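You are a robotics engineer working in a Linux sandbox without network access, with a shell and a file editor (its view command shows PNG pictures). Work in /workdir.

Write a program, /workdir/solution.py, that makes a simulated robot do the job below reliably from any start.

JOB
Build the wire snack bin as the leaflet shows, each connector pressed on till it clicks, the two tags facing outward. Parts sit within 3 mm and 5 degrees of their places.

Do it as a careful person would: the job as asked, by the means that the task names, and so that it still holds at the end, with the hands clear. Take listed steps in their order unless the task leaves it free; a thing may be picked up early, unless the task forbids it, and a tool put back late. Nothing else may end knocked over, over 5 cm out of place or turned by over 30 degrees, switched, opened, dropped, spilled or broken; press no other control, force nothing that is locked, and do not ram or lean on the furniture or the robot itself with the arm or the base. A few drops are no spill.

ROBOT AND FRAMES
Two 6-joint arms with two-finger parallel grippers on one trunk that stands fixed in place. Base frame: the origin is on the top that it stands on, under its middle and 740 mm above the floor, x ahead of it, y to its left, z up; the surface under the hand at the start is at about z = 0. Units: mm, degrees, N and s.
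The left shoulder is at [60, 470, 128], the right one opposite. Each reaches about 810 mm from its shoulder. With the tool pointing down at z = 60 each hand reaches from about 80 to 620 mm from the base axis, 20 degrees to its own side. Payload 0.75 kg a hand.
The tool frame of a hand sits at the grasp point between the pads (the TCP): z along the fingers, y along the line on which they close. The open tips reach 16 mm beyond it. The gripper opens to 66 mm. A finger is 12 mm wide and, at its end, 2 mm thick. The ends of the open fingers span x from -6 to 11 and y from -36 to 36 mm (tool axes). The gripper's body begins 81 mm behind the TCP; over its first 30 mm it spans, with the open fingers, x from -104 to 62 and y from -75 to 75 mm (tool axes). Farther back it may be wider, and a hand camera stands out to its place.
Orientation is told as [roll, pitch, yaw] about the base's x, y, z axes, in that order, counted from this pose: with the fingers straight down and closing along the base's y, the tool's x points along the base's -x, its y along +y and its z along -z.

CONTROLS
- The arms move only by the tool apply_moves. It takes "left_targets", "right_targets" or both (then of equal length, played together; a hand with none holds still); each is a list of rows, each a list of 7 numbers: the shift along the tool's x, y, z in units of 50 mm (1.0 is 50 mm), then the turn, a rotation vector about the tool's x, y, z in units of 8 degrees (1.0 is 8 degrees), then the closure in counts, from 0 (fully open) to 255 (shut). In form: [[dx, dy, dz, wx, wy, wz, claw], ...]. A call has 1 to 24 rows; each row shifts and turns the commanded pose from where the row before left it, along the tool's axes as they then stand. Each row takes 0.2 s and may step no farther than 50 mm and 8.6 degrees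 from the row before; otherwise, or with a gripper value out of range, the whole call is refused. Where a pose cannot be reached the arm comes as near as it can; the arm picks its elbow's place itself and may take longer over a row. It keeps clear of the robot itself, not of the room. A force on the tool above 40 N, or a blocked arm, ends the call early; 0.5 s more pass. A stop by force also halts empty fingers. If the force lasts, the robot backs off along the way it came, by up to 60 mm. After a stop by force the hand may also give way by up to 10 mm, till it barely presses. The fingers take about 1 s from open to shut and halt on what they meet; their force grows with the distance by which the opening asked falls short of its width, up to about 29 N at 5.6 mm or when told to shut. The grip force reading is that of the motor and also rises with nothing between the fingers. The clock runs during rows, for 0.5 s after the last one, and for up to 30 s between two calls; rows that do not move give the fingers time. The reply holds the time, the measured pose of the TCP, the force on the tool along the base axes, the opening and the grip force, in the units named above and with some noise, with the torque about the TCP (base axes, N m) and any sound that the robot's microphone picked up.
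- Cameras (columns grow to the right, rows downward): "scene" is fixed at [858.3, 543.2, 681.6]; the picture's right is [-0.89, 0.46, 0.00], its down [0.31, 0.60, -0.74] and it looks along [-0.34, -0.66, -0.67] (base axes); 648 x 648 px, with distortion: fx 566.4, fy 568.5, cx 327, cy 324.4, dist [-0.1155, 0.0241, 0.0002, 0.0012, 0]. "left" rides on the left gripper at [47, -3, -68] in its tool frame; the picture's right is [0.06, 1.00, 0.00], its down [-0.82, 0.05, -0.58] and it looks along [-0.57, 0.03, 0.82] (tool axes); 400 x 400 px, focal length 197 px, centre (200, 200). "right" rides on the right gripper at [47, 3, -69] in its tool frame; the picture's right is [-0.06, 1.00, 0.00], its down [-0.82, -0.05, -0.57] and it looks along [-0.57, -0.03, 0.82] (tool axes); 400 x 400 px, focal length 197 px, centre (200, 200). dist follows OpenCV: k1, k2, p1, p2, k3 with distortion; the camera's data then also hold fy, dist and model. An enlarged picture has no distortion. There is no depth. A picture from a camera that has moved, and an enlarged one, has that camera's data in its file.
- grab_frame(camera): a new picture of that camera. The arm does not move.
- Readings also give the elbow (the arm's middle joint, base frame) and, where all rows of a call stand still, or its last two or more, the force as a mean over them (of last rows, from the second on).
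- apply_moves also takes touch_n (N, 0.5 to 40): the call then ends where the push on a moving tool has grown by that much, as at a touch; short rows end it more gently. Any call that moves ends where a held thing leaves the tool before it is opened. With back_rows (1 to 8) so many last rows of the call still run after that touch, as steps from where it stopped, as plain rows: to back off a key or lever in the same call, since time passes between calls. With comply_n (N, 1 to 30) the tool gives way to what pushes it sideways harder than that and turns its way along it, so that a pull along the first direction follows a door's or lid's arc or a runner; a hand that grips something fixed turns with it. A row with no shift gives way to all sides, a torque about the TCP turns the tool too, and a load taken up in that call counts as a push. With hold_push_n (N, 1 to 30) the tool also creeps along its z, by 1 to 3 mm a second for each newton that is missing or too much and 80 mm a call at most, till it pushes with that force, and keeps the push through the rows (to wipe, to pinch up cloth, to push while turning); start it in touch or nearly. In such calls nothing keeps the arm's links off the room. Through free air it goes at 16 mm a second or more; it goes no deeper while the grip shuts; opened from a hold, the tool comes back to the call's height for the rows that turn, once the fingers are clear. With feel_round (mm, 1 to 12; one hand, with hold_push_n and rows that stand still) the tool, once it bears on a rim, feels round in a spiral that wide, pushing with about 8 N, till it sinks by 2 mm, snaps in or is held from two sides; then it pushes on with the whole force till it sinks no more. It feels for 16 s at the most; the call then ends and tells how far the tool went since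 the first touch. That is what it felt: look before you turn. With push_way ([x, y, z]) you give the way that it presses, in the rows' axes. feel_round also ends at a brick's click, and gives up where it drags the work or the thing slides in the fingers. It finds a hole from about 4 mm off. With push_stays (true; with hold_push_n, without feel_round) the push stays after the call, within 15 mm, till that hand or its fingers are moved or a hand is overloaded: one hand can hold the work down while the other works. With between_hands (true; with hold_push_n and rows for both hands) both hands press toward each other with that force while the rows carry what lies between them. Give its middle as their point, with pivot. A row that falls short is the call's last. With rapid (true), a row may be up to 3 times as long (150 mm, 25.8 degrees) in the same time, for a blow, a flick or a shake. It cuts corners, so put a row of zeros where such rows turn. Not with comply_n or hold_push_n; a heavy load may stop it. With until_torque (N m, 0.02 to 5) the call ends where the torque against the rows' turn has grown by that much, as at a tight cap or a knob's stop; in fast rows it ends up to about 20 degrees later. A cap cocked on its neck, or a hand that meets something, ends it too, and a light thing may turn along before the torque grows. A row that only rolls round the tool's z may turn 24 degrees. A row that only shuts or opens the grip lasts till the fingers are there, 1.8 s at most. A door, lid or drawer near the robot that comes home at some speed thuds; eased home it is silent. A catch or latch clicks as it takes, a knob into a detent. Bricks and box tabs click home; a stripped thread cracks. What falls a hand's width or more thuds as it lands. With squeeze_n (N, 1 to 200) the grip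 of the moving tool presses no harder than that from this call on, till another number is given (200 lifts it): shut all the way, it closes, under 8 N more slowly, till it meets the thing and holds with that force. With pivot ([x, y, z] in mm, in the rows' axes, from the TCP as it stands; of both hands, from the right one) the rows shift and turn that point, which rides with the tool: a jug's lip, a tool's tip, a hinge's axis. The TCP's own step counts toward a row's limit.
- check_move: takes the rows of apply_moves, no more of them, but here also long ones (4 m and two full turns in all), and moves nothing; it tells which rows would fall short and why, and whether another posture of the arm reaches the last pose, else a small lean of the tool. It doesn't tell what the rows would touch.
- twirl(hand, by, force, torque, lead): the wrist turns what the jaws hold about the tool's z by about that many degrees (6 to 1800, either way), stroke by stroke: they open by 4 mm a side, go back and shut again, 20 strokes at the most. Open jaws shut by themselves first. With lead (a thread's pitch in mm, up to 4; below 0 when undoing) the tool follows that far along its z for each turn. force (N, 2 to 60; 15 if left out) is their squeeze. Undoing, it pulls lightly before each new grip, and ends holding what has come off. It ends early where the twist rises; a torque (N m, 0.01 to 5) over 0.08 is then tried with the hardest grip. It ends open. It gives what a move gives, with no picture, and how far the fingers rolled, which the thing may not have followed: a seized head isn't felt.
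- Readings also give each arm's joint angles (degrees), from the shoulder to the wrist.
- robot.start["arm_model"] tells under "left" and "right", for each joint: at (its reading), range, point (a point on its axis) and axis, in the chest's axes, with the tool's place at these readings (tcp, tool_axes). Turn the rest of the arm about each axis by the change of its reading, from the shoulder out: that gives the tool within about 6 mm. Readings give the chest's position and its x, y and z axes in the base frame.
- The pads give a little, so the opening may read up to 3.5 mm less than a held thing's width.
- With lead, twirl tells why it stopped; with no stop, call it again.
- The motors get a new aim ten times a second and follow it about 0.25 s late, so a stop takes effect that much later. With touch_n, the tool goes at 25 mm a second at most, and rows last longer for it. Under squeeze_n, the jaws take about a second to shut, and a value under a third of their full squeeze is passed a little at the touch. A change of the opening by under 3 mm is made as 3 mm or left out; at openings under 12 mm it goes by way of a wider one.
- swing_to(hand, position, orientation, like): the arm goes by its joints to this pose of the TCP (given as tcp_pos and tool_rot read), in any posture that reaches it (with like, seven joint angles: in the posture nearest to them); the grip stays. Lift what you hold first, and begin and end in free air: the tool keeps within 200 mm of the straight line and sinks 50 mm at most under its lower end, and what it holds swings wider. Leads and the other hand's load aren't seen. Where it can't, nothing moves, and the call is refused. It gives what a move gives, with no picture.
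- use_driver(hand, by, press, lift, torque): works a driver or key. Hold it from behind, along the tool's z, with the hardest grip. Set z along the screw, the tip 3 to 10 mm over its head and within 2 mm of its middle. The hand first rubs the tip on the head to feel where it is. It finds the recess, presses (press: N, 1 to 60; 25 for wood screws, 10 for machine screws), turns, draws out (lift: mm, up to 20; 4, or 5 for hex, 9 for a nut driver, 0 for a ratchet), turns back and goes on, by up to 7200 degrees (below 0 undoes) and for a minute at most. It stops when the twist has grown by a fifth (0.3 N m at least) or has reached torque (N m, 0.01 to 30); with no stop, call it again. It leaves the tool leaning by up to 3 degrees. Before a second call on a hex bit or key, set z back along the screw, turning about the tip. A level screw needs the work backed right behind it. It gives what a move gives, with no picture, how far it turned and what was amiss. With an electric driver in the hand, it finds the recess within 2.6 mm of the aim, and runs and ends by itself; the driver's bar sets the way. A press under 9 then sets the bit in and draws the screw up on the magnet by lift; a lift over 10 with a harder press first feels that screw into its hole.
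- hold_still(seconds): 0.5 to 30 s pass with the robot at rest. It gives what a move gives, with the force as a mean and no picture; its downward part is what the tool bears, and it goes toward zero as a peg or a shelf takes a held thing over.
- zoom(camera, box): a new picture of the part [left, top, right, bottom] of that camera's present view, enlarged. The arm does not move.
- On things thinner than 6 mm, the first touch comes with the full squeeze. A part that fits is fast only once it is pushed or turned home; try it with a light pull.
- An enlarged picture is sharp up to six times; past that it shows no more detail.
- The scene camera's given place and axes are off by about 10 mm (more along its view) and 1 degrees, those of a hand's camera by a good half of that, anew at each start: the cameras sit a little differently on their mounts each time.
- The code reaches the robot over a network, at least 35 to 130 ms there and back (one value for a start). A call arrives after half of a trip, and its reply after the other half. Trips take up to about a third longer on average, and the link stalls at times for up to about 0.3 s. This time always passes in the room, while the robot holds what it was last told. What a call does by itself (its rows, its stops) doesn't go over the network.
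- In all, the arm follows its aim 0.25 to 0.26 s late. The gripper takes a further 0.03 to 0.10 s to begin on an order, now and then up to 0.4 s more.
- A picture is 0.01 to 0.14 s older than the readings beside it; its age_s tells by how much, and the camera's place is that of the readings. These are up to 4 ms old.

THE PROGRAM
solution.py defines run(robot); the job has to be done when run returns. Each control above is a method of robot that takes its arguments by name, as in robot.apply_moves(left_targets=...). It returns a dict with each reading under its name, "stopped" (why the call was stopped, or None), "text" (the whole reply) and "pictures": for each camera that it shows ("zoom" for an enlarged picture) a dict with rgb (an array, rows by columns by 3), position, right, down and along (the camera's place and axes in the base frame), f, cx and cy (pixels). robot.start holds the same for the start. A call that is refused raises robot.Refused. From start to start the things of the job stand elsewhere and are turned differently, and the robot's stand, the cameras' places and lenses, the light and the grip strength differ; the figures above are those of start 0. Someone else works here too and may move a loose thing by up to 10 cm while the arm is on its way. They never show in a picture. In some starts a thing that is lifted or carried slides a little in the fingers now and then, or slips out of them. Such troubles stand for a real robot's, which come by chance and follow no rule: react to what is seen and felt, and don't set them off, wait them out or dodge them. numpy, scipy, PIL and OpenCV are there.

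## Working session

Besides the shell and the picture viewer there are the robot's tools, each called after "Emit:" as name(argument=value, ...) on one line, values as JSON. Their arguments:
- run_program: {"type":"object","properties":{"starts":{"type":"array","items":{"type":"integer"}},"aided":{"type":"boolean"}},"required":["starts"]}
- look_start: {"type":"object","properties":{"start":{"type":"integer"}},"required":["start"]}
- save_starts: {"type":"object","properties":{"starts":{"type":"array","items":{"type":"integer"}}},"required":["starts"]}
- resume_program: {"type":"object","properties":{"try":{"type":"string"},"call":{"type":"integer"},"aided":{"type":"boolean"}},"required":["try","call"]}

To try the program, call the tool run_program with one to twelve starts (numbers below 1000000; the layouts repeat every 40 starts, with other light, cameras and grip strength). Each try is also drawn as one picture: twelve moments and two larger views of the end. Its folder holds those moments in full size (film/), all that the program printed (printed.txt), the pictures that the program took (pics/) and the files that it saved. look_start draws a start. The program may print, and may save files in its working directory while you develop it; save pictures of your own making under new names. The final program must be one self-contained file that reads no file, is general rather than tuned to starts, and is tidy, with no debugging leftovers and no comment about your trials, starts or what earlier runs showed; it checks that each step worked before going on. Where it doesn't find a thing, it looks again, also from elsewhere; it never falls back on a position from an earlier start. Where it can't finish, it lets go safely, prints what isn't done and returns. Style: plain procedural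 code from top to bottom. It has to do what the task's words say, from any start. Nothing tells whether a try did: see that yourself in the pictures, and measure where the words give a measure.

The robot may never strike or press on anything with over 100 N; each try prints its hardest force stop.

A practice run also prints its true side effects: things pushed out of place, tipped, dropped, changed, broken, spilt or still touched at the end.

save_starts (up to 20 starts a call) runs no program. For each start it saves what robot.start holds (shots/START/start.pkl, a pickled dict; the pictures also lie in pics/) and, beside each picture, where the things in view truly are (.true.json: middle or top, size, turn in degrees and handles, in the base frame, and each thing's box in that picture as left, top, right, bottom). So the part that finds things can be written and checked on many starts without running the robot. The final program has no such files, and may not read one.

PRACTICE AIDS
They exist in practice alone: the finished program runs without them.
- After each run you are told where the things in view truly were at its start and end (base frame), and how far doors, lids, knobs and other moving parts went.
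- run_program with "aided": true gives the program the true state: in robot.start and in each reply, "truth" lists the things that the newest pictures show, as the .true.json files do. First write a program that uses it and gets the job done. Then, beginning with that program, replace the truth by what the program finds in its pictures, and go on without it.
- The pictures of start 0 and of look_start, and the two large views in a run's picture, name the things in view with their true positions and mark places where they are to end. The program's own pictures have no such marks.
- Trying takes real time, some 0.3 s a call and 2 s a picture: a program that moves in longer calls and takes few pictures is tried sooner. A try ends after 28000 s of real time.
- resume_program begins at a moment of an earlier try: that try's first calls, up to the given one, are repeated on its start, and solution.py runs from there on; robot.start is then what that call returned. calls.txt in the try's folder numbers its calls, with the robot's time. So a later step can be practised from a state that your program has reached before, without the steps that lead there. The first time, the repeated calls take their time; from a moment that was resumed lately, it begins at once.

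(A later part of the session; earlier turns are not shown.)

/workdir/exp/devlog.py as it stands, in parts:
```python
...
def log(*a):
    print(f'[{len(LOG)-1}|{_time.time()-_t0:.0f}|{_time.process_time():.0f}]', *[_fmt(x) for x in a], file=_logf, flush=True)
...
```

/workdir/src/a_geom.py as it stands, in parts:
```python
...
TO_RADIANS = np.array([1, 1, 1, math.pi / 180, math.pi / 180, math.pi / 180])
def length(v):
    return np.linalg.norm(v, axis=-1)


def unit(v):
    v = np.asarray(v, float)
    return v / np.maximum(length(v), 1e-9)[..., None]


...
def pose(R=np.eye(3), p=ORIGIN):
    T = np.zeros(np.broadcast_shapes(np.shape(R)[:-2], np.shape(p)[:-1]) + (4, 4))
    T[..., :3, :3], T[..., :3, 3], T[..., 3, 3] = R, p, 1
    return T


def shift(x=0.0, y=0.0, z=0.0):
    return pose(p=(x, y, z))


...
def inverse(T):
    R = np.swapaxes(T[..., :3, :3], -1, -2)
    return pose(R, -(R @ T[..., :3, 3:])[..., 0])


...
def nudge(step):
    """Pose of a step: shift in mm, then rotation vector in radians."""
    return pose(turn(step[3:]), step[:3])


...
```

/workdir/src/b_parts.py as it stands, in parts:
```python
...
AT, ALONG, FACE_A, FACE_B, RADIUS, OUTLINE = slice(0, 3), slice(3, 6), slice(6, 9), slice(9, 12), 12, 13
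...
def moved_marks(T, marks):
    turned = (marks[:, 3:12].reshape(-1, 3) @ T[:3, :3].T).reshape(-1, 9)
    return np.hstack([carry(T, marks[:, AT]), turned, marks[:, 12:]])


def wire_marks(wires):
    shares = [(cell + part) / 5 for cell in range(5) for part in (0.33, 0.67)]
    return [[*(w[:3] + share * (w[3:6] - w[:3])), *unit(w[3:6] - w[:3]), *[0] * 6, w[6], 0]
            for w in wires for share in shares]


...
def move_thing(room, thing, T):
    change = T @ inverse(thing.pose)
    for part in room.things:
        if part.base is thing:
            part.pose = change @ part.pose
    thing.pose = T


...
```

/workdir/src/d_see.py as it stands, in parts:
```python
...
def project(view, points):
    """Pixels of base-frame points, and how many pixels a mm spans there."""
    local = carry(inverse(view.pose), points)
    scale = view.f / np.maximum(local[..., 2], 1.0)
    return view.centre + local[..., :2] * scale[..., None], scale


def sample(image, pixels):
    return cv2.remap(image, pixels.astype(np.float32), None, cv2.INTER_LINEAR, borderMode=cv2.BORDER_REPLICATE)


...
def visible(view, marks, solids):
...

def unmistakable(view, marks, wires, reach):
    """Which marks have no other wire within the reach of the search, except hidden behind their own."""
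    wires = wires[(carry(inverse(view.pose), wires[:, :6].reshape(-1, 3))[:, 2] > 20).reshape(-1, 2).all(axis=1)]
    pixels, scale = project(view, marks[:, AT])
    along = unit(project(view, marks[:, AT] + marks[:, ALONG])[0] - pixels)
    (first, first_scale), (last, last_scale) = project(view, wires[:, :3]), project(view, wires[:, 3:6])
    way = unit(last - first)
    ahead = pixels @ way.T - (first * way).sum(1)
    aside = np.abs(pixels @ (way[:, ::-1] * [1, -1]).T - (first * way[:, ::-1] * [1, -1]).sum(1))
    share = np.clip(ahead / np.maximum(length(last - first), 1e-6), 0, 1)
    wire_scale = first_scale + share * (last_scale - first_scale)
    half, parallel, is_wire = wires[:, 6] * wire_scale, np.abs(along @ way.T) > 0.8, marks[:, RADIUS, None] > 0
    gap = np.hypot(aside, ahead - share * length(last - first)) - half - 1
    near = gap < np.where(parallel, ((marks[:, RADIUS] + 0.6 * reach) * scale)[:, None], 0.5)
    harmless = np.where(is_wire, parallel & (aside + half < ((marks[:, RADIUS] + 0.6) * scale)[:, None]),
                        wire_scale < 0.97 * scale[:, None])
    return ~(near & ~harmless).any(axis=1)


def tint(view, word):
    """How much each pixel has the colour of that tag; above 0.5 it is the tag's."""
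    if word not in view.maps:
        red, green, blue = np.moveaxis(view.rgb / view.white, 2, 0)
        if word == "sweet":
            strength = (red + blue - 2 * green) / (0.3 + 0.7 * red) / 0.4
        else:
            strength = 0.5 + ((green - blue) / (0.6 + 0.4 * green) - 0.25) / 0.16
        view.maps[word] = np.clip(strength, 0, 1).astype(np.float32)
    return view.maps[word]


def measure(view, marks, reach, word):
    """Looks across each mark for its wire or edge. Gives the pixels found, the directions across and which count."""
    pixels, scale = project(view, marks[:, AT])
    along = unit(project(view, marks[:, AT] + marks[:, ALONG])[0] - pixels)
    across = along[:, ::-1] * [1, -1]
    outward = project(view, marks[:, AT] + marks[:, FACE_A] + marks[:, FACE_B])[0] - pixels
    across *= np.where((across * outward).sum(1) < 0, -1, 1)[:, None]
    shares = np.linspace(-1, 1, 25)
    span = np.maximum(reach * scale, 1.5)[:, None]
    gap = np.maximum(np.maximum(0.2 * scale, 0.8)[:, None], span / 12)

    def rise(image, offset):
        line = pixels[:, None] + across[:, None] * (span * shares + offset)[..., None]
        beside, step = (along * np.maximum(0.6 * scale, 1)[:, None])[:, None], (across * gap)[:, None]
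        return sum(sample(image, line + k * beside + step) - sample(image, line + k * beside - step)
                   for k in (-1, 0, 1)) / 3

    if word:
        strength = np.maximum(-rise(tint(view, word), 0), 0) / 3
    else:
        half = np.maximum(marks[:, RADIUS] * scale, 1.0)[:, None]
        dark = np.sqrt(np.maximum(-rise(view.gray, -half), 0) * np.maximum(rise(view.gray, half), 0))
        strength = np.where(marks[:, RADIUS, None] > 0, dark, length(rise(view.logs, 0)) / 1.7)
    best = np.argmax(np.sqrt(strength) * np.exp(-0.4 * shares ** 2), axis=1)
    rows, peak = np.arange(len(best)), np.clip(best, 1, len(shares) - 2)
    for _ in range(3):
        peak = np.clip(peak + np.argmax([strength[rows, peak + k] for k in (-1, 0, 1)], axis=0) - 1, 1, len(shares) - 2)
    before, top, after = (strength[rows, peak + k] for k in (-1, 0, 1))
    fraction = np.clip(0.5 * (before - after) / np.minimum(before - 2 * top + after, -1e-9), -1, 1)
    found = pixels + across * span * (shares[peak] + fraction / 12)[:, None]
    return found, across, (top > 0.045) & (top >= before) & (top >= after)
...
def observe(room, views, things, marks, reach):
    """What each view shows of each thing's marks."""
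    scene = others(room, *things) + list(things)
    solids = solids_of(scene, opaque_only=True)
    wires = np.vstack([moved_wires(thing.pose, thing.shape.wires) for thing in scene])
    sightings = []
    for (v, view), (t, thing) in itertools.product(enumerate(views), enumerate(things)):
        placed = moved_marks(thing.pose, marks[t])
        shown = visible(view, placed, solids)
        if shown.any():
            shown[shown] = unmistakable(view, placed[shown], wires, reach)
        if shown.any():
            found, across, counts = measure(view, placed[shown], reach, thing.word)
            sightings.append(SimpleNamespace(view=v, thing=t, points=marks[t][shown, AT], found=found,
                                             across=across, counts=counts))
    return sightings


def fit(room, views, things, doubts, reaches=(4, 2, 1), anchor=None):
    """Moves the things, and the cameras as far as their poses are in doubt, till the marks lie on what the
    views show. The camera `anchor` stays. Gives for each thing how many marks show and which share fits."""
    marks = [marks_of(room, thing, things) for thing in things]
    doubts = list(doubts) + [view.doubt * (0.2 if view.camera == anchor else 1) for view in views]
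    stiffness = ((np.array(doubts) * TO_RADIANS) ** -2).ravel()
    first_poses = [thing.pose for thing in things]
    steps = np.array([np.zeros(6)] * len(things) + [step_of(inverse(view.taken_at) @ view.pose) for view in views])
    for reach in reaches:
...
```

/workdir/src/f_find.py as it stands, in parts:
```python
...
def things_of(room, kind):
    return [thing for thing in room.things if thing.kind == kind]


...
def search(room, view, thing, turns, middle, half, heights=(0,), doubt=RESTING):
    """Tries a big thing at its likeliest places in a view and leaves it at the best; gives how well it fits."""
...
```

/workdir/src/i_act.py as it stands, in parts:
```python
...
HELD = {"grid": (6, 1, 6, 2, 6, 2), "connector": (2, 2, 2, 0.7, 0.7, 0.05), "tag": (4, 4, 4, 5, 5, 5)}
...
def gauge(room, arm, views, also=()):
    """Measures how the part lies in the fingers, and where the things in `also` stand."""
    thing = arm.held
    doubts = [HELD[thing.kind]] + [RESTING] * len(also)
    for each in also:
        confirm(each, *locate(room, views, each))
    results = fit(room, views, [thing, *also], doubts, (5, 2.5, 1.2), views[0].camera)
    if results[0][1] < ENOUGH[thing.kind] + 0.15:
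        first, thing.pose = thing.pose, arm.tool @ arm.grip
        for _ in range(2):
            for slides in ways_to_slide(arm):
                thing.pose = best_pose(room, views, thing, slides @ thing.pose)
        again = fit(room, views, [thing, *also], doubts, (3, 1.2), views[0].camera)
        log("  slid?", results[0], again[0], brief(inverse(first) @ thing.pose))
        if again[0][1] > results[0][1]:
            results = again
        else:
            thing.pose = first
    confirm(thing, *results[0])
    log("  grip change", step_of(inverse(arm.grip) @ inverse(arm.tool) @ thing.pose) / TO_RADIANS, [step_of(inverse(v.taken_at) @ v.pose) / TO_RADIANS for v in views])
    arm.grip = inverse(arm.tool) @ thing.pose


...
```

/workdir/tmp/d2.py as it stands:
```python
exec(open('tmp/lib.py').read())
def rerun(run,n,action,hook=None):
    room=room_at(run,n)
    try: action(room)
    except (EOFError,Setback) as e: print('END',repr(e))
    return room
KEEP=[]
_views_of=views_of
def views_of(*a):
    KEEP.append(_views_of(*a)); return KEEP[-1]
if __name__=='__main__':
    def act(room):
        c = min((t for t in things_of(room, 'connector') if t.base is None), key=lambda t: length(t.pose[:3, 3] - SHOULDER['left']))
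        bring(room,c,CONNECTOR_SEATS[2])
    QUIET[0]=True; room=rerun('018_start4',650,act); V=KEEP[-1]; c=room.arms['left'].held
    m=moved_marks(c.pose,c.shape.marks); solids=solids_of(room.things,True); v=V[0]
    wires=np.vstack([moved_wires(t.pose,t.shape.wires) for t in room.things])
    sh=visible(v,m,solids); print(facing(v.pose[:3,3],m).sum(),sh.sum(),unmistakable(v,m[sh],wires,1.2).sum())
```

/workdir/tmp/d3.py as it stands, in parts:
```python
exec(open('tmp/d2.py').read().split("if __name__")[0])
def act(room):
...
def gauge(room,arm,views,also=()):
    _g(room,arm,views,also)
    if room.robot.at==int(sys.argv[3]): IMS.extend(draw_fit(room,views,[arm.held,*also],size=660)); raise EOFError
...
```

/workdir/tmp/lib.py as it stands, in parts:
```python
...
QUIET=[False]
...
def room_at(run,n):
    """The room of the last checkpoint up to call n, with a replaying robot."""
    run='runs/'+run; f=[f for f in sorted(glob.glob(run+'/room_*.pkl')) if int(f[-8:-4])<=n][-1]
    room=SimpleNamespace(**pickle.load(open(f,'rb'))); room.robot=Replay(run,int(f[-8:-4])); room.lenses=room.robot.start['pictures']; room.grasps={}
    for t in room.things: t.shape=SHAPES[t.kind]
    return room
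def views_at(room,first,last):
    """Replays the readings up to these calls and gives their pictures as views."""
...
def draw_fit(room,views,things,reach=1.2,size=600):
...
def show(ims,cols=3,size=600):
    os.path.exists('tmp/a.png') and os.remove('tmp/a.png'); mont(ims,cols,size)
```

View /workdir/tmp/a.png

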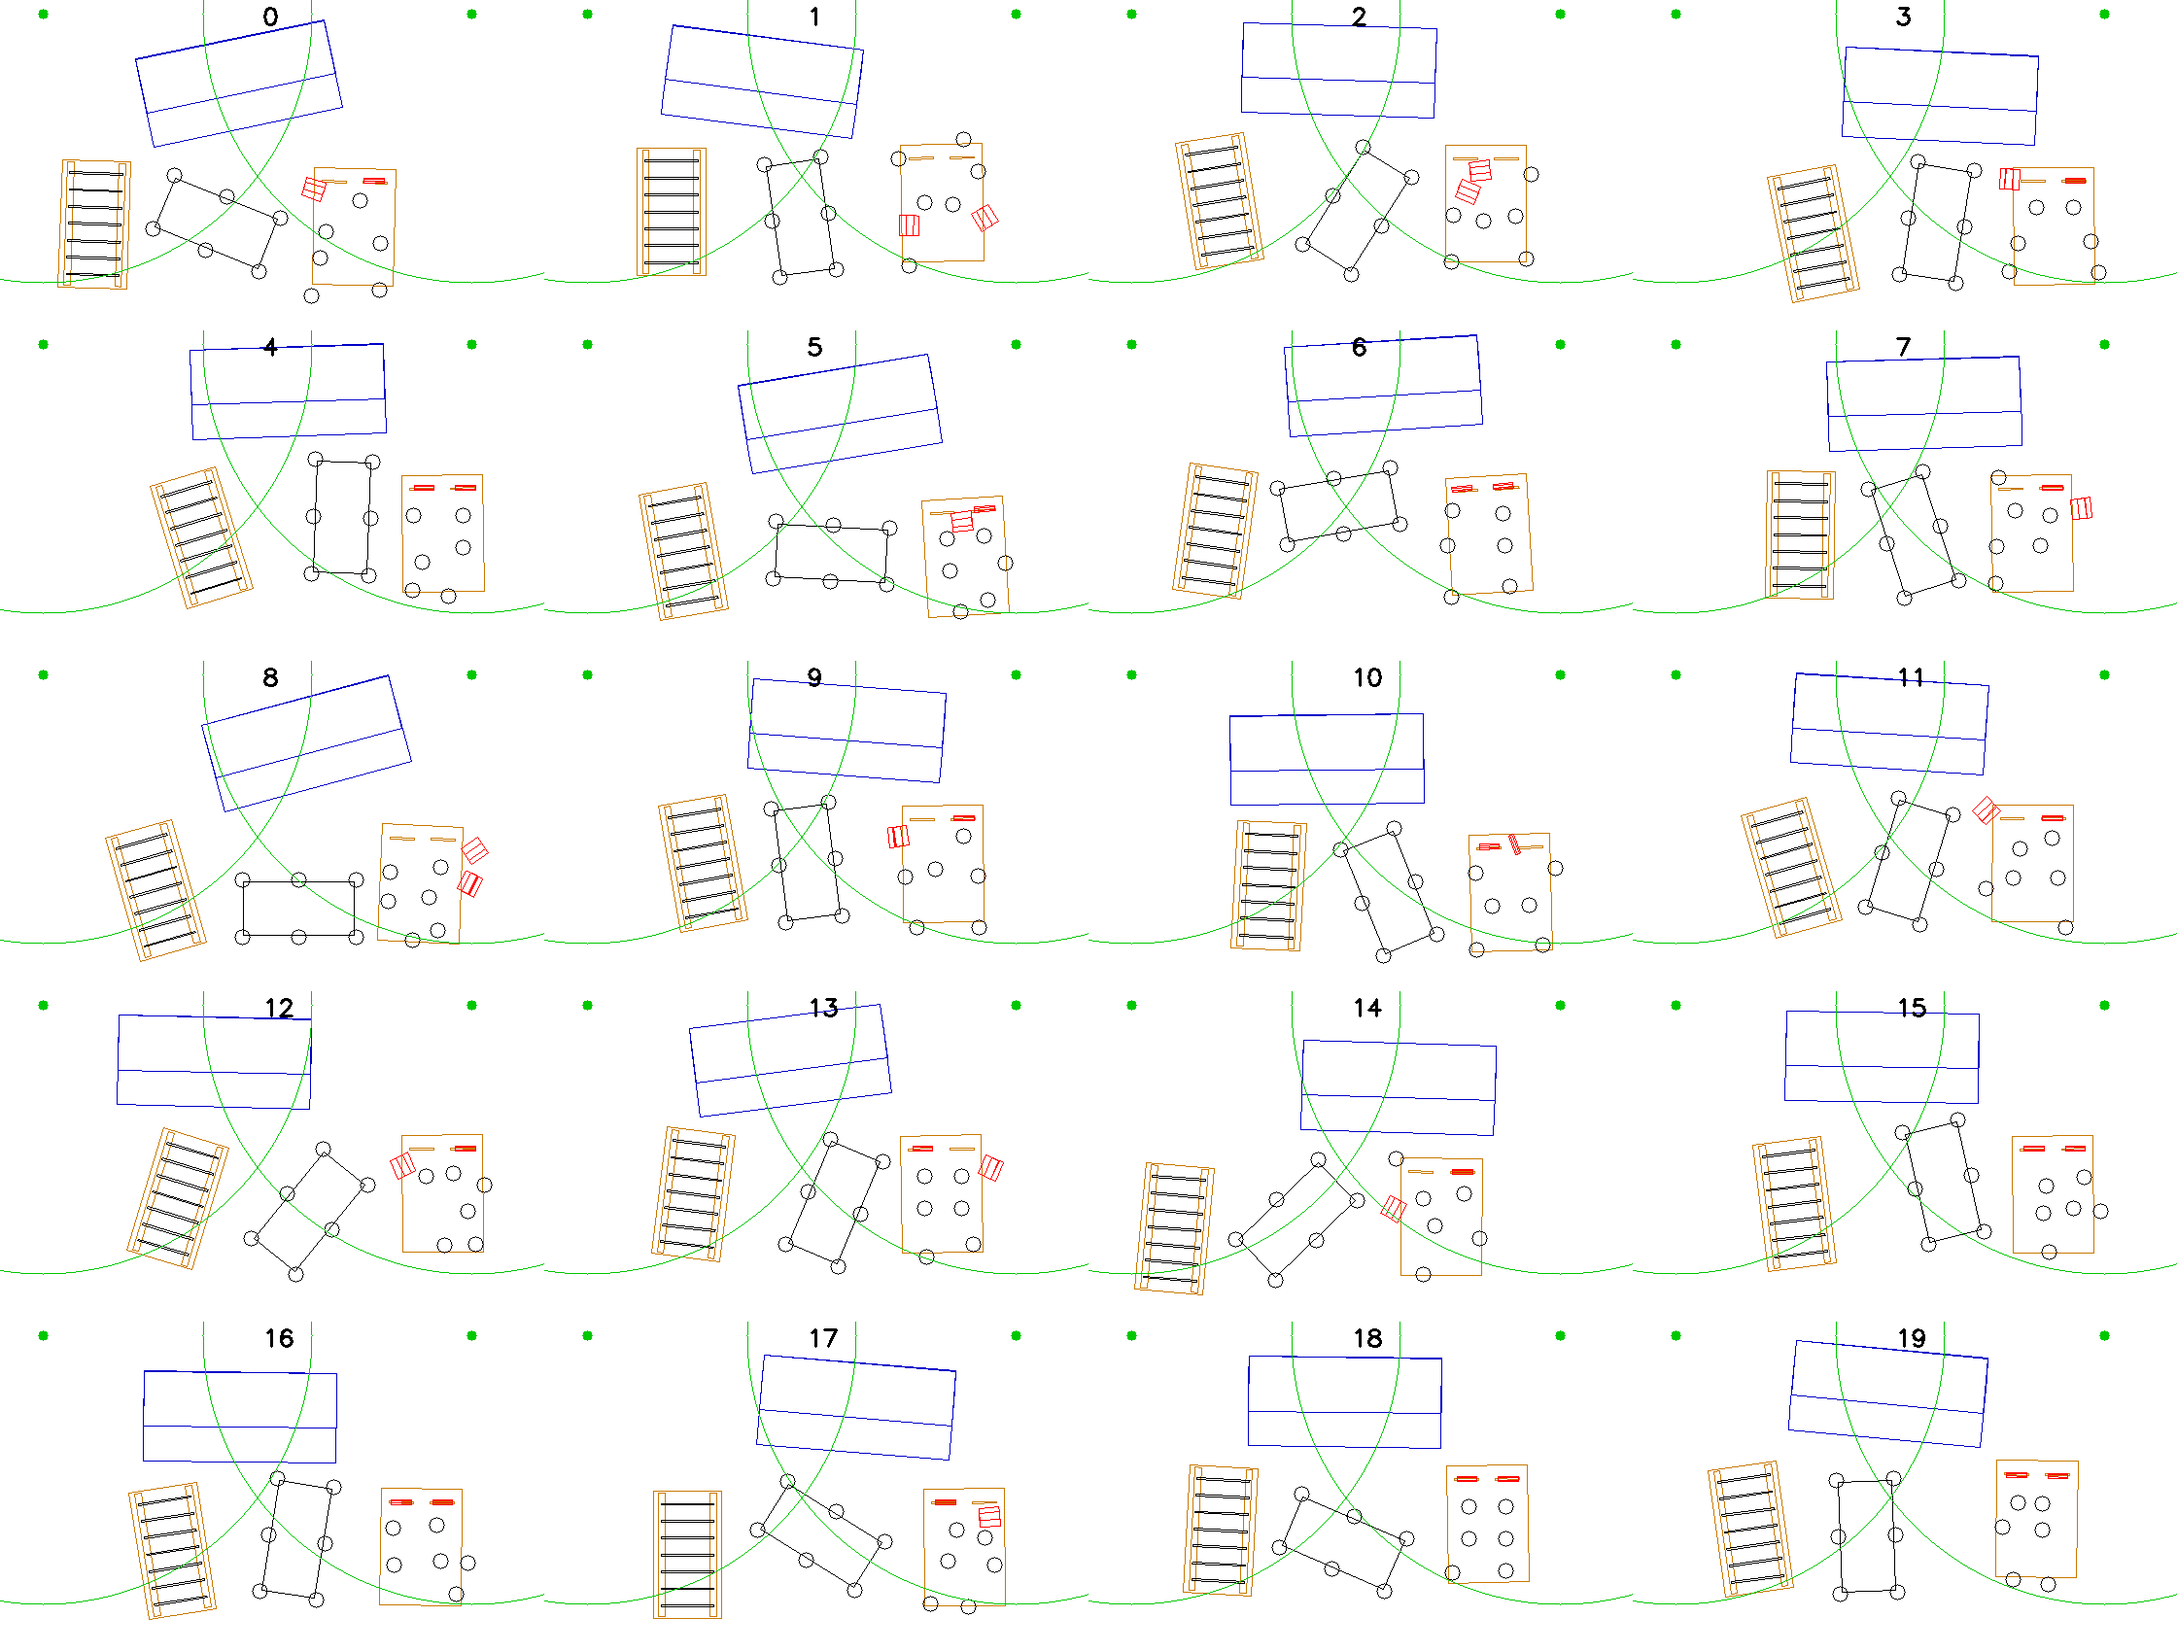

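```bash
cd /workdir && cp -r src src_019 && python3 - <<'E'
s=open('src/d_see.py').read()
a=s.index('def unmistakable('); b=s.index('def tint(')
s=s[:a]+'''def wire_picture(view, wires):
    """For each pixel that a wire covers, how many pixels a mm spans on the nearest one."""
    stops = wires[:, None, :3] + np.linspace(0, 1, 6)[:, None] * (wires[:, None, 3:6] - wires[:, None, :3])
    pieces = np.stack([stops[:, :-1], stops[:, 1:]], axis=2).reshape(-1, 2, 3)
    ends, scale = project(view, pieces)
    aside = unit(ends[:, 1] - ends[:, 0])[:, None, ::-1] * [1, -1] * (np.repeat(wires[:, 6], 5)[:, None] * scale)[..., None]
    corners = np.concatenate([ends + aside, (ends - aside)[:, ::-1]], axis=1)
    shown = (scale.max(axis=1) < view.f / 20) & (corners.max(axis=1) > 0).all(axis=1) & (corners.min(axis=1) < view.size).all(axis=1)
    picture = np.zeros((view.size, view.size), np.float32)
    for piece in sorted(np.flatnonzero(shown), key=lambda piece: scale[piece, 0]):
        cv2.fillConvexPoly(picture, (16 * corners[piece]).astype(np.int32), float(scale[piece].mean()), shift=4)
    return picture


def lines_at(view, marks):
    """The marks in a picture: pixels, pixels for a mm, directions along, directions across (outward at an edge)."""
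    pixels, scale = project(view, marks[:, AT])
    along = unit(project(view, marks[:, AT] + marks[:, ALONG])[0] - pixels)
    across = along[:, ::-1] * [1, -1]
    outward = project(view, marks[:, AT] + marks[:, FACE_A] + marks[:, FACE_B])[0] - pixels
    return pixels, scale, along, across * np.where((across * outward).sum(1) < 0, -1, 1)[:, None]


def open_sides(view, marks, wires, reach):
    """Which sides of each mark have no other wire within the reach of the search; an edge minds only those in front."""
    pixels, scale, _, across = lines_at(view, marks)
    away = (marks[:, RADIUS] * scale + 1.6)[:, None] + np.outer(0.6 * reach * scale, np.linspace(0, 1, 5))
    spots = np.round(pixels[:, None] + np.multiply.outer([-1, 1], away[..., None] * across[:, None]))
    is_wire = marks[:, RADIUS] > 0
    sides = sample(wires, spots.reshape(-1, 5, 2)).reshape(2, -1, 5).max(axis=2) <= np.where(is_wire, 0, 0.97 * scale)
    return sides & (is_wire | sides.all(axis=0))


'''+s[b:]
a=s.index('def measure('); b=s.index('    shares = np.linspace(-1, 1, 25)')
s=s[:a]+'''def measure(view, marks, sides, reach, word):
    """Looks across each mark for its wire or edge. Gives the pixels found, the directions across and which count."""
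    pixels, scale, along, across = lines_at(view, marks)
'''+s[b:]
s=s.replace('''        dark = np.sqrt(np.maximum(-rise(view.gray, -half), 0) * np.maximum(rise(view.gray, half), 0))
''','''        flanks = np.maximum([-rise(view.gray, -half), rise(view.gray, half)], 0)
        dark = np.sqrt(np.where(sides[..., None], flanks, flanks[::-1]).prod(axis=0))
''')
a=s.index('    sightings = []\n    for (v, view), (t, thing)'); b=s.index('def fit(')
s=s[:a]+'''    sightings = []
    for v, view in enumerate(views):
        covered = wire_picture(view, wires)
        for t, thing in enumerate(things):
            placed = moved_marks(thing.pose, marks[t])
            shown = np.flatnonzero(visible(view, placed, solids))
            sides = open_sides(view, placed[shown], covered, reach) if len(shown) else np.zeros((2, 0), bool)
            shown, sides = shown[sides.any(axis=0)], sides[:, sides.any(axis=0)]
            if len(shown):
                found, across, counts = measure(view, placed[shown], sides, reach, thing.word)
                sightings.append(SimpleNamespace(view=v, thing=t, points=marks[t][shown, AT], found=found,
                                                 across=across, counts=counts))
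    return sightings


'''+s[b:]
open('src/d_see.py','w').write(s)
s=open('src/b_parts.py').read()
s=s.replace("for part in (0.33, 0.67)]","for part in (0.27, 0.5, 0.73)]")
open('src/b_parts.py','w').write(s)
E
cat > tmp/d4.py <<'E'
# re-fits every gauge of a recorded run from the logged poses, against the truth: usage d4.py RUN [CALL to draw]
exec(open('tmp/d2.py').read().split("if __name__")[0])
import re,ast
run=sys.argv[1]; lines=open(f'runs/{run}/log.txt').read().split('\n')
def P(b): return pose(Rotation.from_euler('xyz',b[3:],degrees=True).as_matrix(),b[:3])
rng=np.random.default_rng(1); rows=[]
for i,l in enumerate(lines):
    if 'grip change' not in l: continue
    n=int(l[1:l.index('|')]); 
    if len(sys.argv)>2 and n!=int(sys.argv[2]): continue
    seen={m[1]:(P(ast.literal_eval(m[4])),m[2],m[3]) for k in lines[i-3:i] if k.startswith(f'[{n}|') for m in [re.search(r'seen (\w+) (\d+) ([\d.]+) (\[[^\]]*\])',k)] if m}
    if 'floor' not in seen: continue
    kind=[k for k in seen if k!='floor'][0]
    room=room_at(run,n); L=room.robot.L; first=n
    while L[first-1][0]=='zoom': first-=1
    views=views_at(room,first,n); arm=room.arms[views[0].camera]
    thing=min((t for t in things_of(room,kind) if t.base is not room.floor),key=lambda t:length(t.pose[:3,3]-seen[kind][0][:3,3]))
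    thing.base=None; thing.pose=seen[kind][0]@nudge(rng.normal(0,np.array(HELD[kind])/4)*TO_RADIANS); arm.held=thing; arm.grip=inverse(arm.tool)@thing.pose
    move_thing(room,room.floor,shift(*rng.normal(0,1.5,3))@seen['floor'][0]); QUIET[0]=True; t0=time.time()
    res=[]; _c=confirm
    def confirm(t,shown,share): res.append((shown,round(float(share),2)))
    gauge(room,arm,views,[room.floor])
    tr=L[n][2]['truth']; tr=sum((L[k][2]['truth'] for k in range(first,n+1)),[])
    tf=[t for t in tr if 'floor' in t['name']][0]; tg=min((t for t in tr if kind in t['name']),key=lambda t:length(t['centre']-thing.pose[:3,3]))
    rel=lambda F,G:(G[:3,3]-tg['centre'])-(F[:3,3]-tf['centre']+[0,0,10])
    print(n,kind,'old',rel(seen['floor'][0],seen[kind][0]),seen['floor'][1:],seen[kind][1:],'new',rel(room.floor.pose,thing.pose),res,'%.1fs'%(time.time()-t0))
    if len(sys.argv)>2: show(draw_fit(room,views,[thing,room.floor],size=660),3,660)
E
python3 tmp/d4.py 019_start7; python3 tmp/d4.py 019_start7 308
```

```text
85 grid old [-0.1 -0.3 -0.5] ('301', '1.0') ('133', '0.99') new [-0.4  0.4 -0.2] [(457, 0.99), (305, 0.92)] 0.4s
93 grid old [-0.2  0.1 -0.8] ('362', '0.99') ('136', '0.99') new [-0.3  0.6 -0.7] [(556, 0.99), (307, 0.89)] 0.4s
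113 grid old [-0.3 -0.3 -1. ] ('364', '0.99') ('132', '0.99') new [-0.2  0.2 -0.9] [(577, 0.98), (291, 0.92)] 0.4s
143 grid old [-0.3 -1.4 -1. ] ('350', '0.99') ('79', '0.91') new [-0.6 -1.3 -1. ] [(553, 0.97), (238, 0.9)] 0.5s
148 grid old [ 0.  -0.3 -1.3] ('447', '1.0') ('78', '1.0') new [ 0.  -0.2 -1.3] [(727, 0.97), (214, 0.95)] 0.5s
159 grid old [ 0.6 -0.5 -1. ] ('478', '0.99') ('88', '1.0') new [ 0.7 -0.6 -1.1] [(771, 0.97), (223, 0.92)] 0.5s
209 grid old [-1.  -0.5 -0.2] ('619', '0.99') ('132', '0.92') new [-0.9 -0.4 -0.4] [(1167, 0.94), (260, 0.88)] 0.6s
214 grid old [-0.4 -1.  -0.1] ('589', '0.98') ('85', '0.93') new [-0.4 -0.2 -0.3] [(1121, 0.9), (192, 0.92)] 0.6s
231 grid old [-0.6 -0.5 -0.6] ('576', '0.97') ('61', '0.92') new [-0.6  0.  -0.7] [(1109, 0.92), (170, 0.9)] 0.6s
281 grid old [ 0.5  3.7 -1.3] ('425', '0.99') ('108', '0.86') new [-0.9 -0.5  0.1] [(823, 0.93), (260, 0.85)] 0.5s
288 grid old [ 1.   4.7 -1.7] ('463', '0.87') ('101', '0.91') new [ 0.5  3.4 -1.1] [(1007, 0.85), (247, 0.69)] 1.5s
299 grid old [ 2.7  6.4 -2.3] ('420', '0.83') ('98', '0.81') new [ 0.6  1.  -0.2] [(922, 0.78), (253, 0.77)] 1.5s
308 grid old [ 2.1  5.6 -1.7] ('444', '0.84') ('88', '0.89') new [0.3 0.7 0. ] [(936, 0.8), (253, 0.85)] 1.6s
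319 grid old [ 2.2  4.6 -2.2] ('421', '0.98') ('72', '0.93') new [ 0.5  1.2 -0.8] [(934, 0.91), (220, 0.85)] 1.5s
327 grid old [ 2.5  5.3 -2.4] ('438', '0.96') ('93', '0.9') new [ 2.5  5.3 -2.4] [(977, 0.91), (243, 0.72)] 1.5s
347 grid old [ 1.2  3.6 -1.5] ('422', '0.96') ('98', '0.76') new [-0.2 -0.1 -0. ] [(905, 0.91), (243, 0.79)] 1.5s
308 grid old [ 2.1  5.6 -1.7] ('444', '0.84') ('88', '0.89') new [ 2.   6.2 -1.5] [(934, 0.79), (229, 0.76)] 1.5s
```

View /workdir/tmp/a.png

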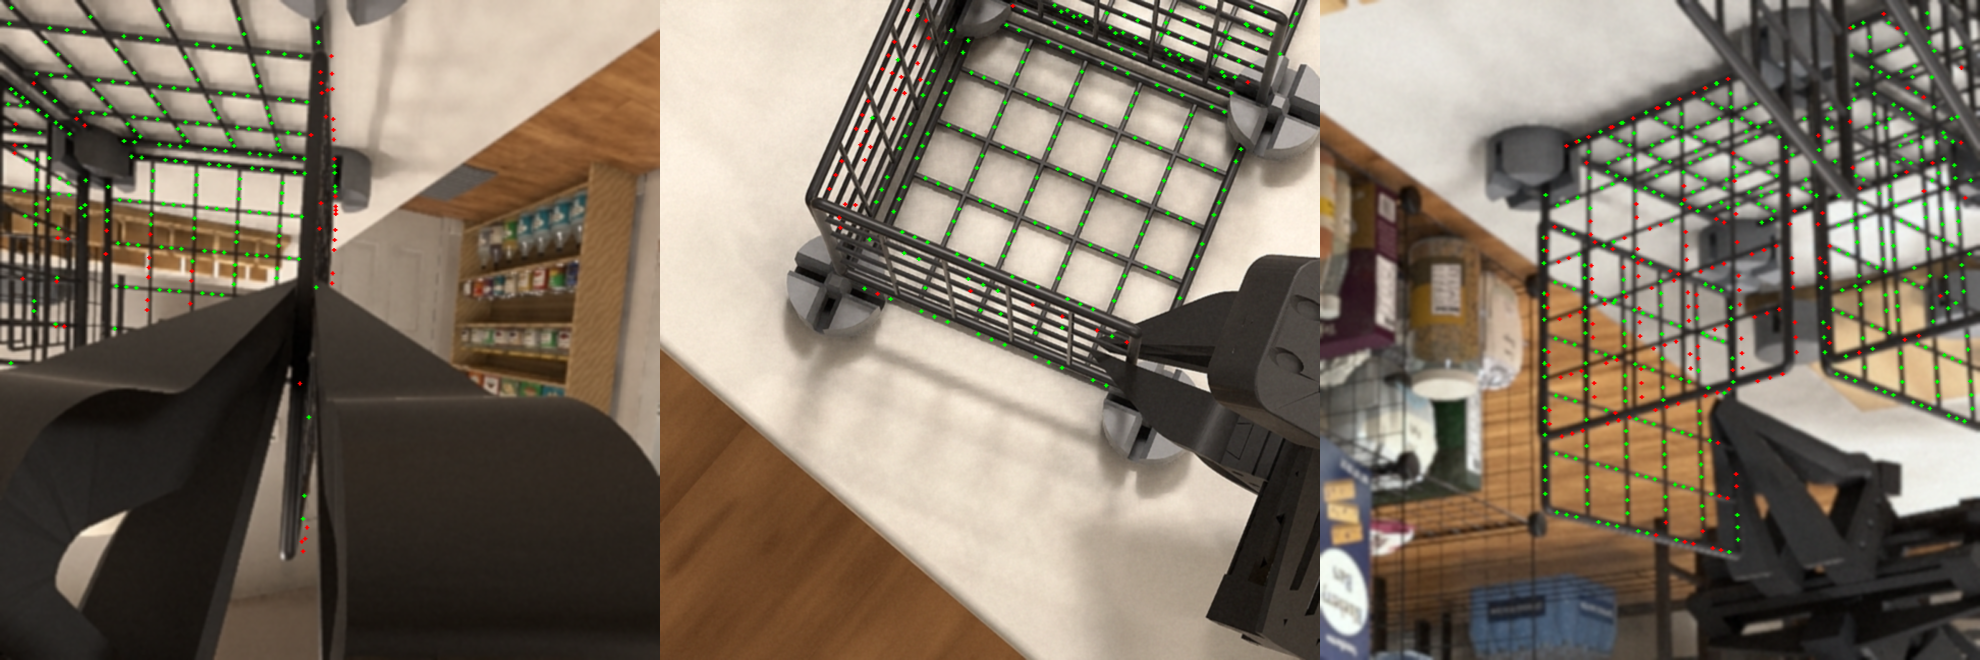

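```bash
cd /workdir && ls runs | tail -3 && (python3 tmp/d4.py 019_start15 > tmp/o1.txt 2>&1 & python3 tmp/d4.py 018_start4 > tmp/o2.txt 2>&1; wait); cut -c1-150 tmp/o1.txt tmp/o2.txt
```

```text
022_start11
023_start11
024_start11
79 grid old [ 1.  -0.6 -0.8] ('294', '1.0') ('105', '0.99') new [ 0.8 -0.7 -0.5] [(460, 1.0), (227, 0.89)] 0.5s
83 grid old [ 0.3 -0.7 -1.3] ('370', '1.0') ('111', '1.0') new [ 0.2 -0.8 -1.3] [(586, 0.99), (235, 0.91)] 0.5s
98 grid old [ 0.6 -0.7 -1. ] ('374', '1.0') ('136', '0.95') new [ 0.3 -1.  -0.9] [(595, 0.99), (228, 0.93)] 0.4s
127 grid old [-0.1 -0.7 -1.2] ('333', '1.0') ('73', '0.99') new [-0.2 -0.3 -1.1] [(553, 0.93), (201, 0.9)] 0.4s
133 grid old [-0.2 -1.2 -1.2] ('457', '1.0') ('113', '0.96') new [-0.5 -0.4 -0.7] [(782, 0.91), (212, 0.9)] 0.5s
148 grid old [ 0.  -0.6 -1.3] ('493', '1.0') ('115', '0.96') new [-0.1 -0.2 -1. ] [(826, 0.94), (214, 0.9)] 0.5s
194 grid old [ 0.  -2.8  0.2] ('716', '0.9') ('104', '0.92') new [ 0.1 -2.   0.1] [(1194, 0.87), (224, 0.92)] 0.9s
200 grid old [-0.2 -2.6 -0.2] ('701', '0.86') ('94', '0.88') new [-0.2 -2.5 -0.3] [(1181, 0.82), (200, 0.83)] 2.5s
214 grid old [-0.3 -2.9 -0.3] ('643', '0.87') ('68', '0.85') new [-0.3 -2.7 -0.3] [(1104, 0.82), (186, 0.78)] 2.0s
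268 grid old [ 0.3 -2.8 -0.4] ('395', '0.92') ('111', '0.75') new [ 0.2 -2.3 -0.1] [(726, 0.83), (253, 0.8)] 1.5s
276 grid old [-0.3 -1.3 -0.3] ('461', '0.88') ('100', '0.85') new [-0.5 -1.7  0.1] [(949, 0.78), (229, 0.79)] 1.6s
299 grid old [ 0.4 -1.7  0.1] ('405', '0.87') ('79', '0.84') new [ 0.4 -2.5  0.4] [(881, 0.76), (211, 0.81)] 1.6s
326 grid old [-0.1 -0.5 -1.4] ('320', '0.94') ('153', '0.93') new [-0.2 -0.7 -0.9] [(512, 0.93), (317, 0.86)] 0.5s
332 grid old [-0.4  0.  -0.3] ('478', '0.94') ('100', '0.96') new [-0.3 -0.1  0.3] [(816, 0.9), (264, 0.85)] 0.7s
355 grid old [ 0.7 -1.3 -0.1] ('462', '0.92') ('90', '0.97') new [ 0.5 -0.8  0.4] [(833, 0.9), (257, 0.84)] 1.9s
406 grid old [ 1.3 -0.5 -0.1] ('577', '0.91') ('117', '0.93') new [ 1.3 -0.3 -0.2] [(1139, 0.84), (232, 0.92)] 0.9s
412 grid old [ 0.9 -0.3 -0.6] ('637', '0.91') ('70', '0.99') new [ 0.7  0.1 -0.7] [(1269, 0.84), (191, 0.84)] 2.7s
427 grid old [ 0.3 -0.1 -0.6] ('620', '0.89') ('53', '0.98') new [ 0.1  0.1 -0.6] [(1237, 0.83), (167, 0.84)] 2.3s
478 grid old [ 0.7 -0.2  1.1] ('451', '0.91') ('51', '0.92') new [ 0.7 -0.3  0.6] [(880, 0.84), (120, 0.85)] 1.0s
483 grid old [ 0.6 -0.3  0.2] ('551', '0.92') ('35', '1.0') new [ 0.9 -0.1 -0.2] [(1101, 0.85), (89, 0.98)] 0.7s
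497 grid old [ 0.9 -0.  -0.1] ('544', '0.92') ('31', '0.97') new [ 1.3  0.3 -0.6] [(1076, 0.84), (81, 0.94)] 0.7s
529 connector old [ 0.9 -0.4  0.1] ('360', '0.95') ('139', '0.73') new [ 0.7 -0.2  0.5] [(770, 0.85), (140, 0.71)] 0.6s
535 connector old [ 0.7 -1.2  0.5] ('396', '0.95') ('140', '0.81') new [ 0.7 -1.1  0.6] [(899, 0.85), (141, 0.82)] 0.7s
543 connector old [ 0.9 -0.3 -0.2] ('384', '0.79') ('116', '0.84') new [ 0.4 -0.2  0.6] [(914, 0.72), (119, 0.83)] 0.5s
84 grid old [-0.6 -2.   0.2] ('239', '0.97') ('129', '0.91') new [-0.6 -1.9  0.3] [(391, 0.98), (230, 0.92)] 0.5s
93 grid old [-0.4 -2.  -0.6] ('202', '0.97') ('102', '0.98') new [-0.3 -1.9 -0.7] [(350, 0.98), (211, 0.97)] 0.4s
113 grid old [-0.4 -1.1 -0.3] ('207', '0.97') ('90', '0.94') new [-0.3 -1.  -0.7] [(343, 0.97), (200, 0.95)] 0.4s
139 grid old [-0.4  0.2 -0.2] ('323', '0.99') ('35', '0.94') new [-0.5 -0.   0. ] [(602, 0.96), (142, 0.95)] 0.4s
144 grid old [-1.5  0.6 -0.3] ('360', '0.99') ('20', '0.95') new [-1.5  0.5 -0.1] [(637, 0.95), (96, 0.93)] 0.4s
161 grid old [-1.4  0.5 -0.9] ('358', '0.98') ('15', '0.93') new [-1.5  0.3 -0.7] [(637, 0.95), (84, 0.85)] 1.7s
187 grid old [ 0.2 -0.4  0.6] ('560', '0.96') ('82', '0.96') new [ 0.1 -0.2  0.2] [(1075, 0.95), (190, 0.88)] 0.9s
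192 grid old [-0.7  0.   0. ] ('493', '0.92') ('66', '0.98') new [-0.9  0.2 -0.9] [(1010, 0.92), (176, 0.89)] 0.7s
205 grid old [-0.2 -0.4  0.9] ('490', '0.85') ('50', '0.92') new [-0.6 -0.1 -0. ] [(988, 0.81), (161, 0.83)] 2.2s
234 grid old [ 0.  -3.6  0.5] ('413', '0.95') ('88', '0.94') new [ 0.1 -4.   0.6] [(882, 0.9), (221, 0.86)] 0.6s
241 grid old [ 0.  -2.9  0.3] ('327', '0.93') ('76', '0.92') new [ 0.  -2.7  0.3] [(718, 0.92), (216, 0.84)] 1.5s
259 grid old [ 0.1 -2.1 -0.3] ('302', '0.93') ('60', '0.87') new [-0.1 -2.7 -0.4] [(671, 0.91), (193, 0.82)] 1.5s
289 grid old [ 0.5 -0.5  1.2] ('319', '0.97') ('95', '0.99') new [ 0.1 -0.1 -0.1] [(667, 0.91), (182, 0.94)] 0.5s
297 grid old [-0.4 -0.1  0.6] ('265', '0.92') ('89', '1.0') new [-0.1 -0.3  1.3] [(552, 0.91), (154, 0.95)] 0.4s
320 grid old [0.2 0.4 0.2] ('256', '0.95') ('88', '0.99') new [ 0.1  0.9 -0.3] [(559, 0.92), (160, 0.93)] 0.4s
370 grid old [ 0.6 -0.9 -0.3] ('367', '0.91') ('75', '1.0') new [ 0.5 -1.2  0.1] [(630, 0.91), (156, 1.0)] 0.5s
375 grid old [ 0.5 -1.4 -0.2] ('398', '0.89') ('63', '1.0') new [ 0.6 -2.2  2. ] [(764, 0.89), (125, 0.98)] 0.6s
396 grid old [ 0.1 -0.7 -0.6] ('353', '0.9') ('58', '1.0') new [ 0.6 -1.6  2.1] [(707, 0.91), (116, 0.98)] 0.6s
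447 grid old [ 0.9 -0.1  0.8] ('457', '0.95') ('70', '1.0') new [ 0.  -0.1 -0.3] [(844, 0.9), (147, 0.98)] 0.6s
451 grid old [-0.1  0.3 -0.7] ('503', '0.95') ('56', '1.0') new [-0.2 -0.  -0.1] [(999, 0.93), (129, 0.98)] 0.9s
470 grid old [ 0.5 -0.1  0.3] ('465', '0.95') ('55', '0.95') new [ 0.1 -0.3  0.3] [(933, 0.93), (112, 0.95)] 0.8s
500 connector old [ 0.3 -1.9 -0.1] ('366', '0.96') ('79', '0.91') new [ 0.3 -1.8  0.2] [(734, 0.93), (82, 0.94)] 0.6s
505 connector old [ 1.4 -2.   0.1] ('293', '0.95') ('60', '0.87') new [ 1.  -1.8  0.3] [(624, 0.92), (75, 0.77)] 0.6s
521 connector old [ 0.7 -1.9 -0.3] ('270', '0.92') ('63', '0.94') new [ 0.6 -1.8 -0.3] [(566, 0.9), (92, 0.84)] 0.5s
527 connector old [ 1.  -1.3 -0.3] ('300', '0.96') ('63', '0.92') new [ 0.8 -1.3 -0.2] [(645, 0.92), (87, 0.9)] 0.5s
541 connector old [ 1.5 -2.  -0.6] ('252', '0.95') ('47', '0.94') new [ 1.4 -1.8 -0.3] [(582, 0.92), (84, 0.85)] 0.5s
591 connector old [-0.3 -2.3 -0.1] ('38', '0.89') ('92', '0.91') new [-0.4 -2.8 -0.5] [(133, 0.83), (95, 0.92)] 0.4s
602 connector old [-1.3 -2.8 -0.4] ('78', '0.87') ('84', '0.89') new [-1.4 -2.7 -0.3] [(149, 0.84), (94, 0.89)] 0.6s
616 connector old [-1.3 -2.2  1.1] ('84', '0.88') ('79', '0.8') new [-1.  -2.6  0.8] [(150, 0.85), (78, 0.87)] 0.7s
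```

```bash
cd /workdir; ls; wc -l src/*.py exp/*.py; cat build.sh
```

```text
build.sh
exp
pics
runs
shots
solution.py
src
src_019
start0
tmp
   212 src/a_geom.py
   147 src/b_parts.py
   177 src/c_arm.py
   345 src/d_see.py
    98 src/e_path.py
   159 src/f_find.py
   121 src/g_survey.py
   186 src/h_plan.py
   252 src/i_act.py
   143 exp/a_geom_old.py
    63 exp/devlog.py
    35 exp/e1.py
    14 exp/e10.py
    24 exp/e11.py
    89 exp/e12.py
    36 exp/e2.py
    45 exp/e3.py
    44 exp/e4.py
    24 exp/e5.py
    32 exp/e6.py
    33 exp/e7.py
    43 exp/e8.py
    20 exp/e9.py
    74 exp/mini.py
    42 exp/mini2.py
  2458 total
#!/bin/bash
# usage: build.sh EXP [RUN CALL]   (with RUN and CALL: embeds that checkpoint for resume_program)
cat src/*.py exp/devlog.py > solution.py
if [ -n "$2" ]; then python3 - "$2" "$3" >> solution.py <<'P'
import sys,base64,zlib,pickle
d=pickle.load(open(f'runs/{sys.argv[1]}/room_{int(sys.argv[2]):04d}.pkl','rb')); d.pop('grasps',None)
print('SAVED = %r'%base64.b64encode(zlib.compress(pickle.dumps(d))).decode())
P
else echo "SAVED = None" >> solution.py; fi
cat exp/$1.py >> solution.py
python3 -c "import ast;ast.parse(open('solution.py').read())"
```

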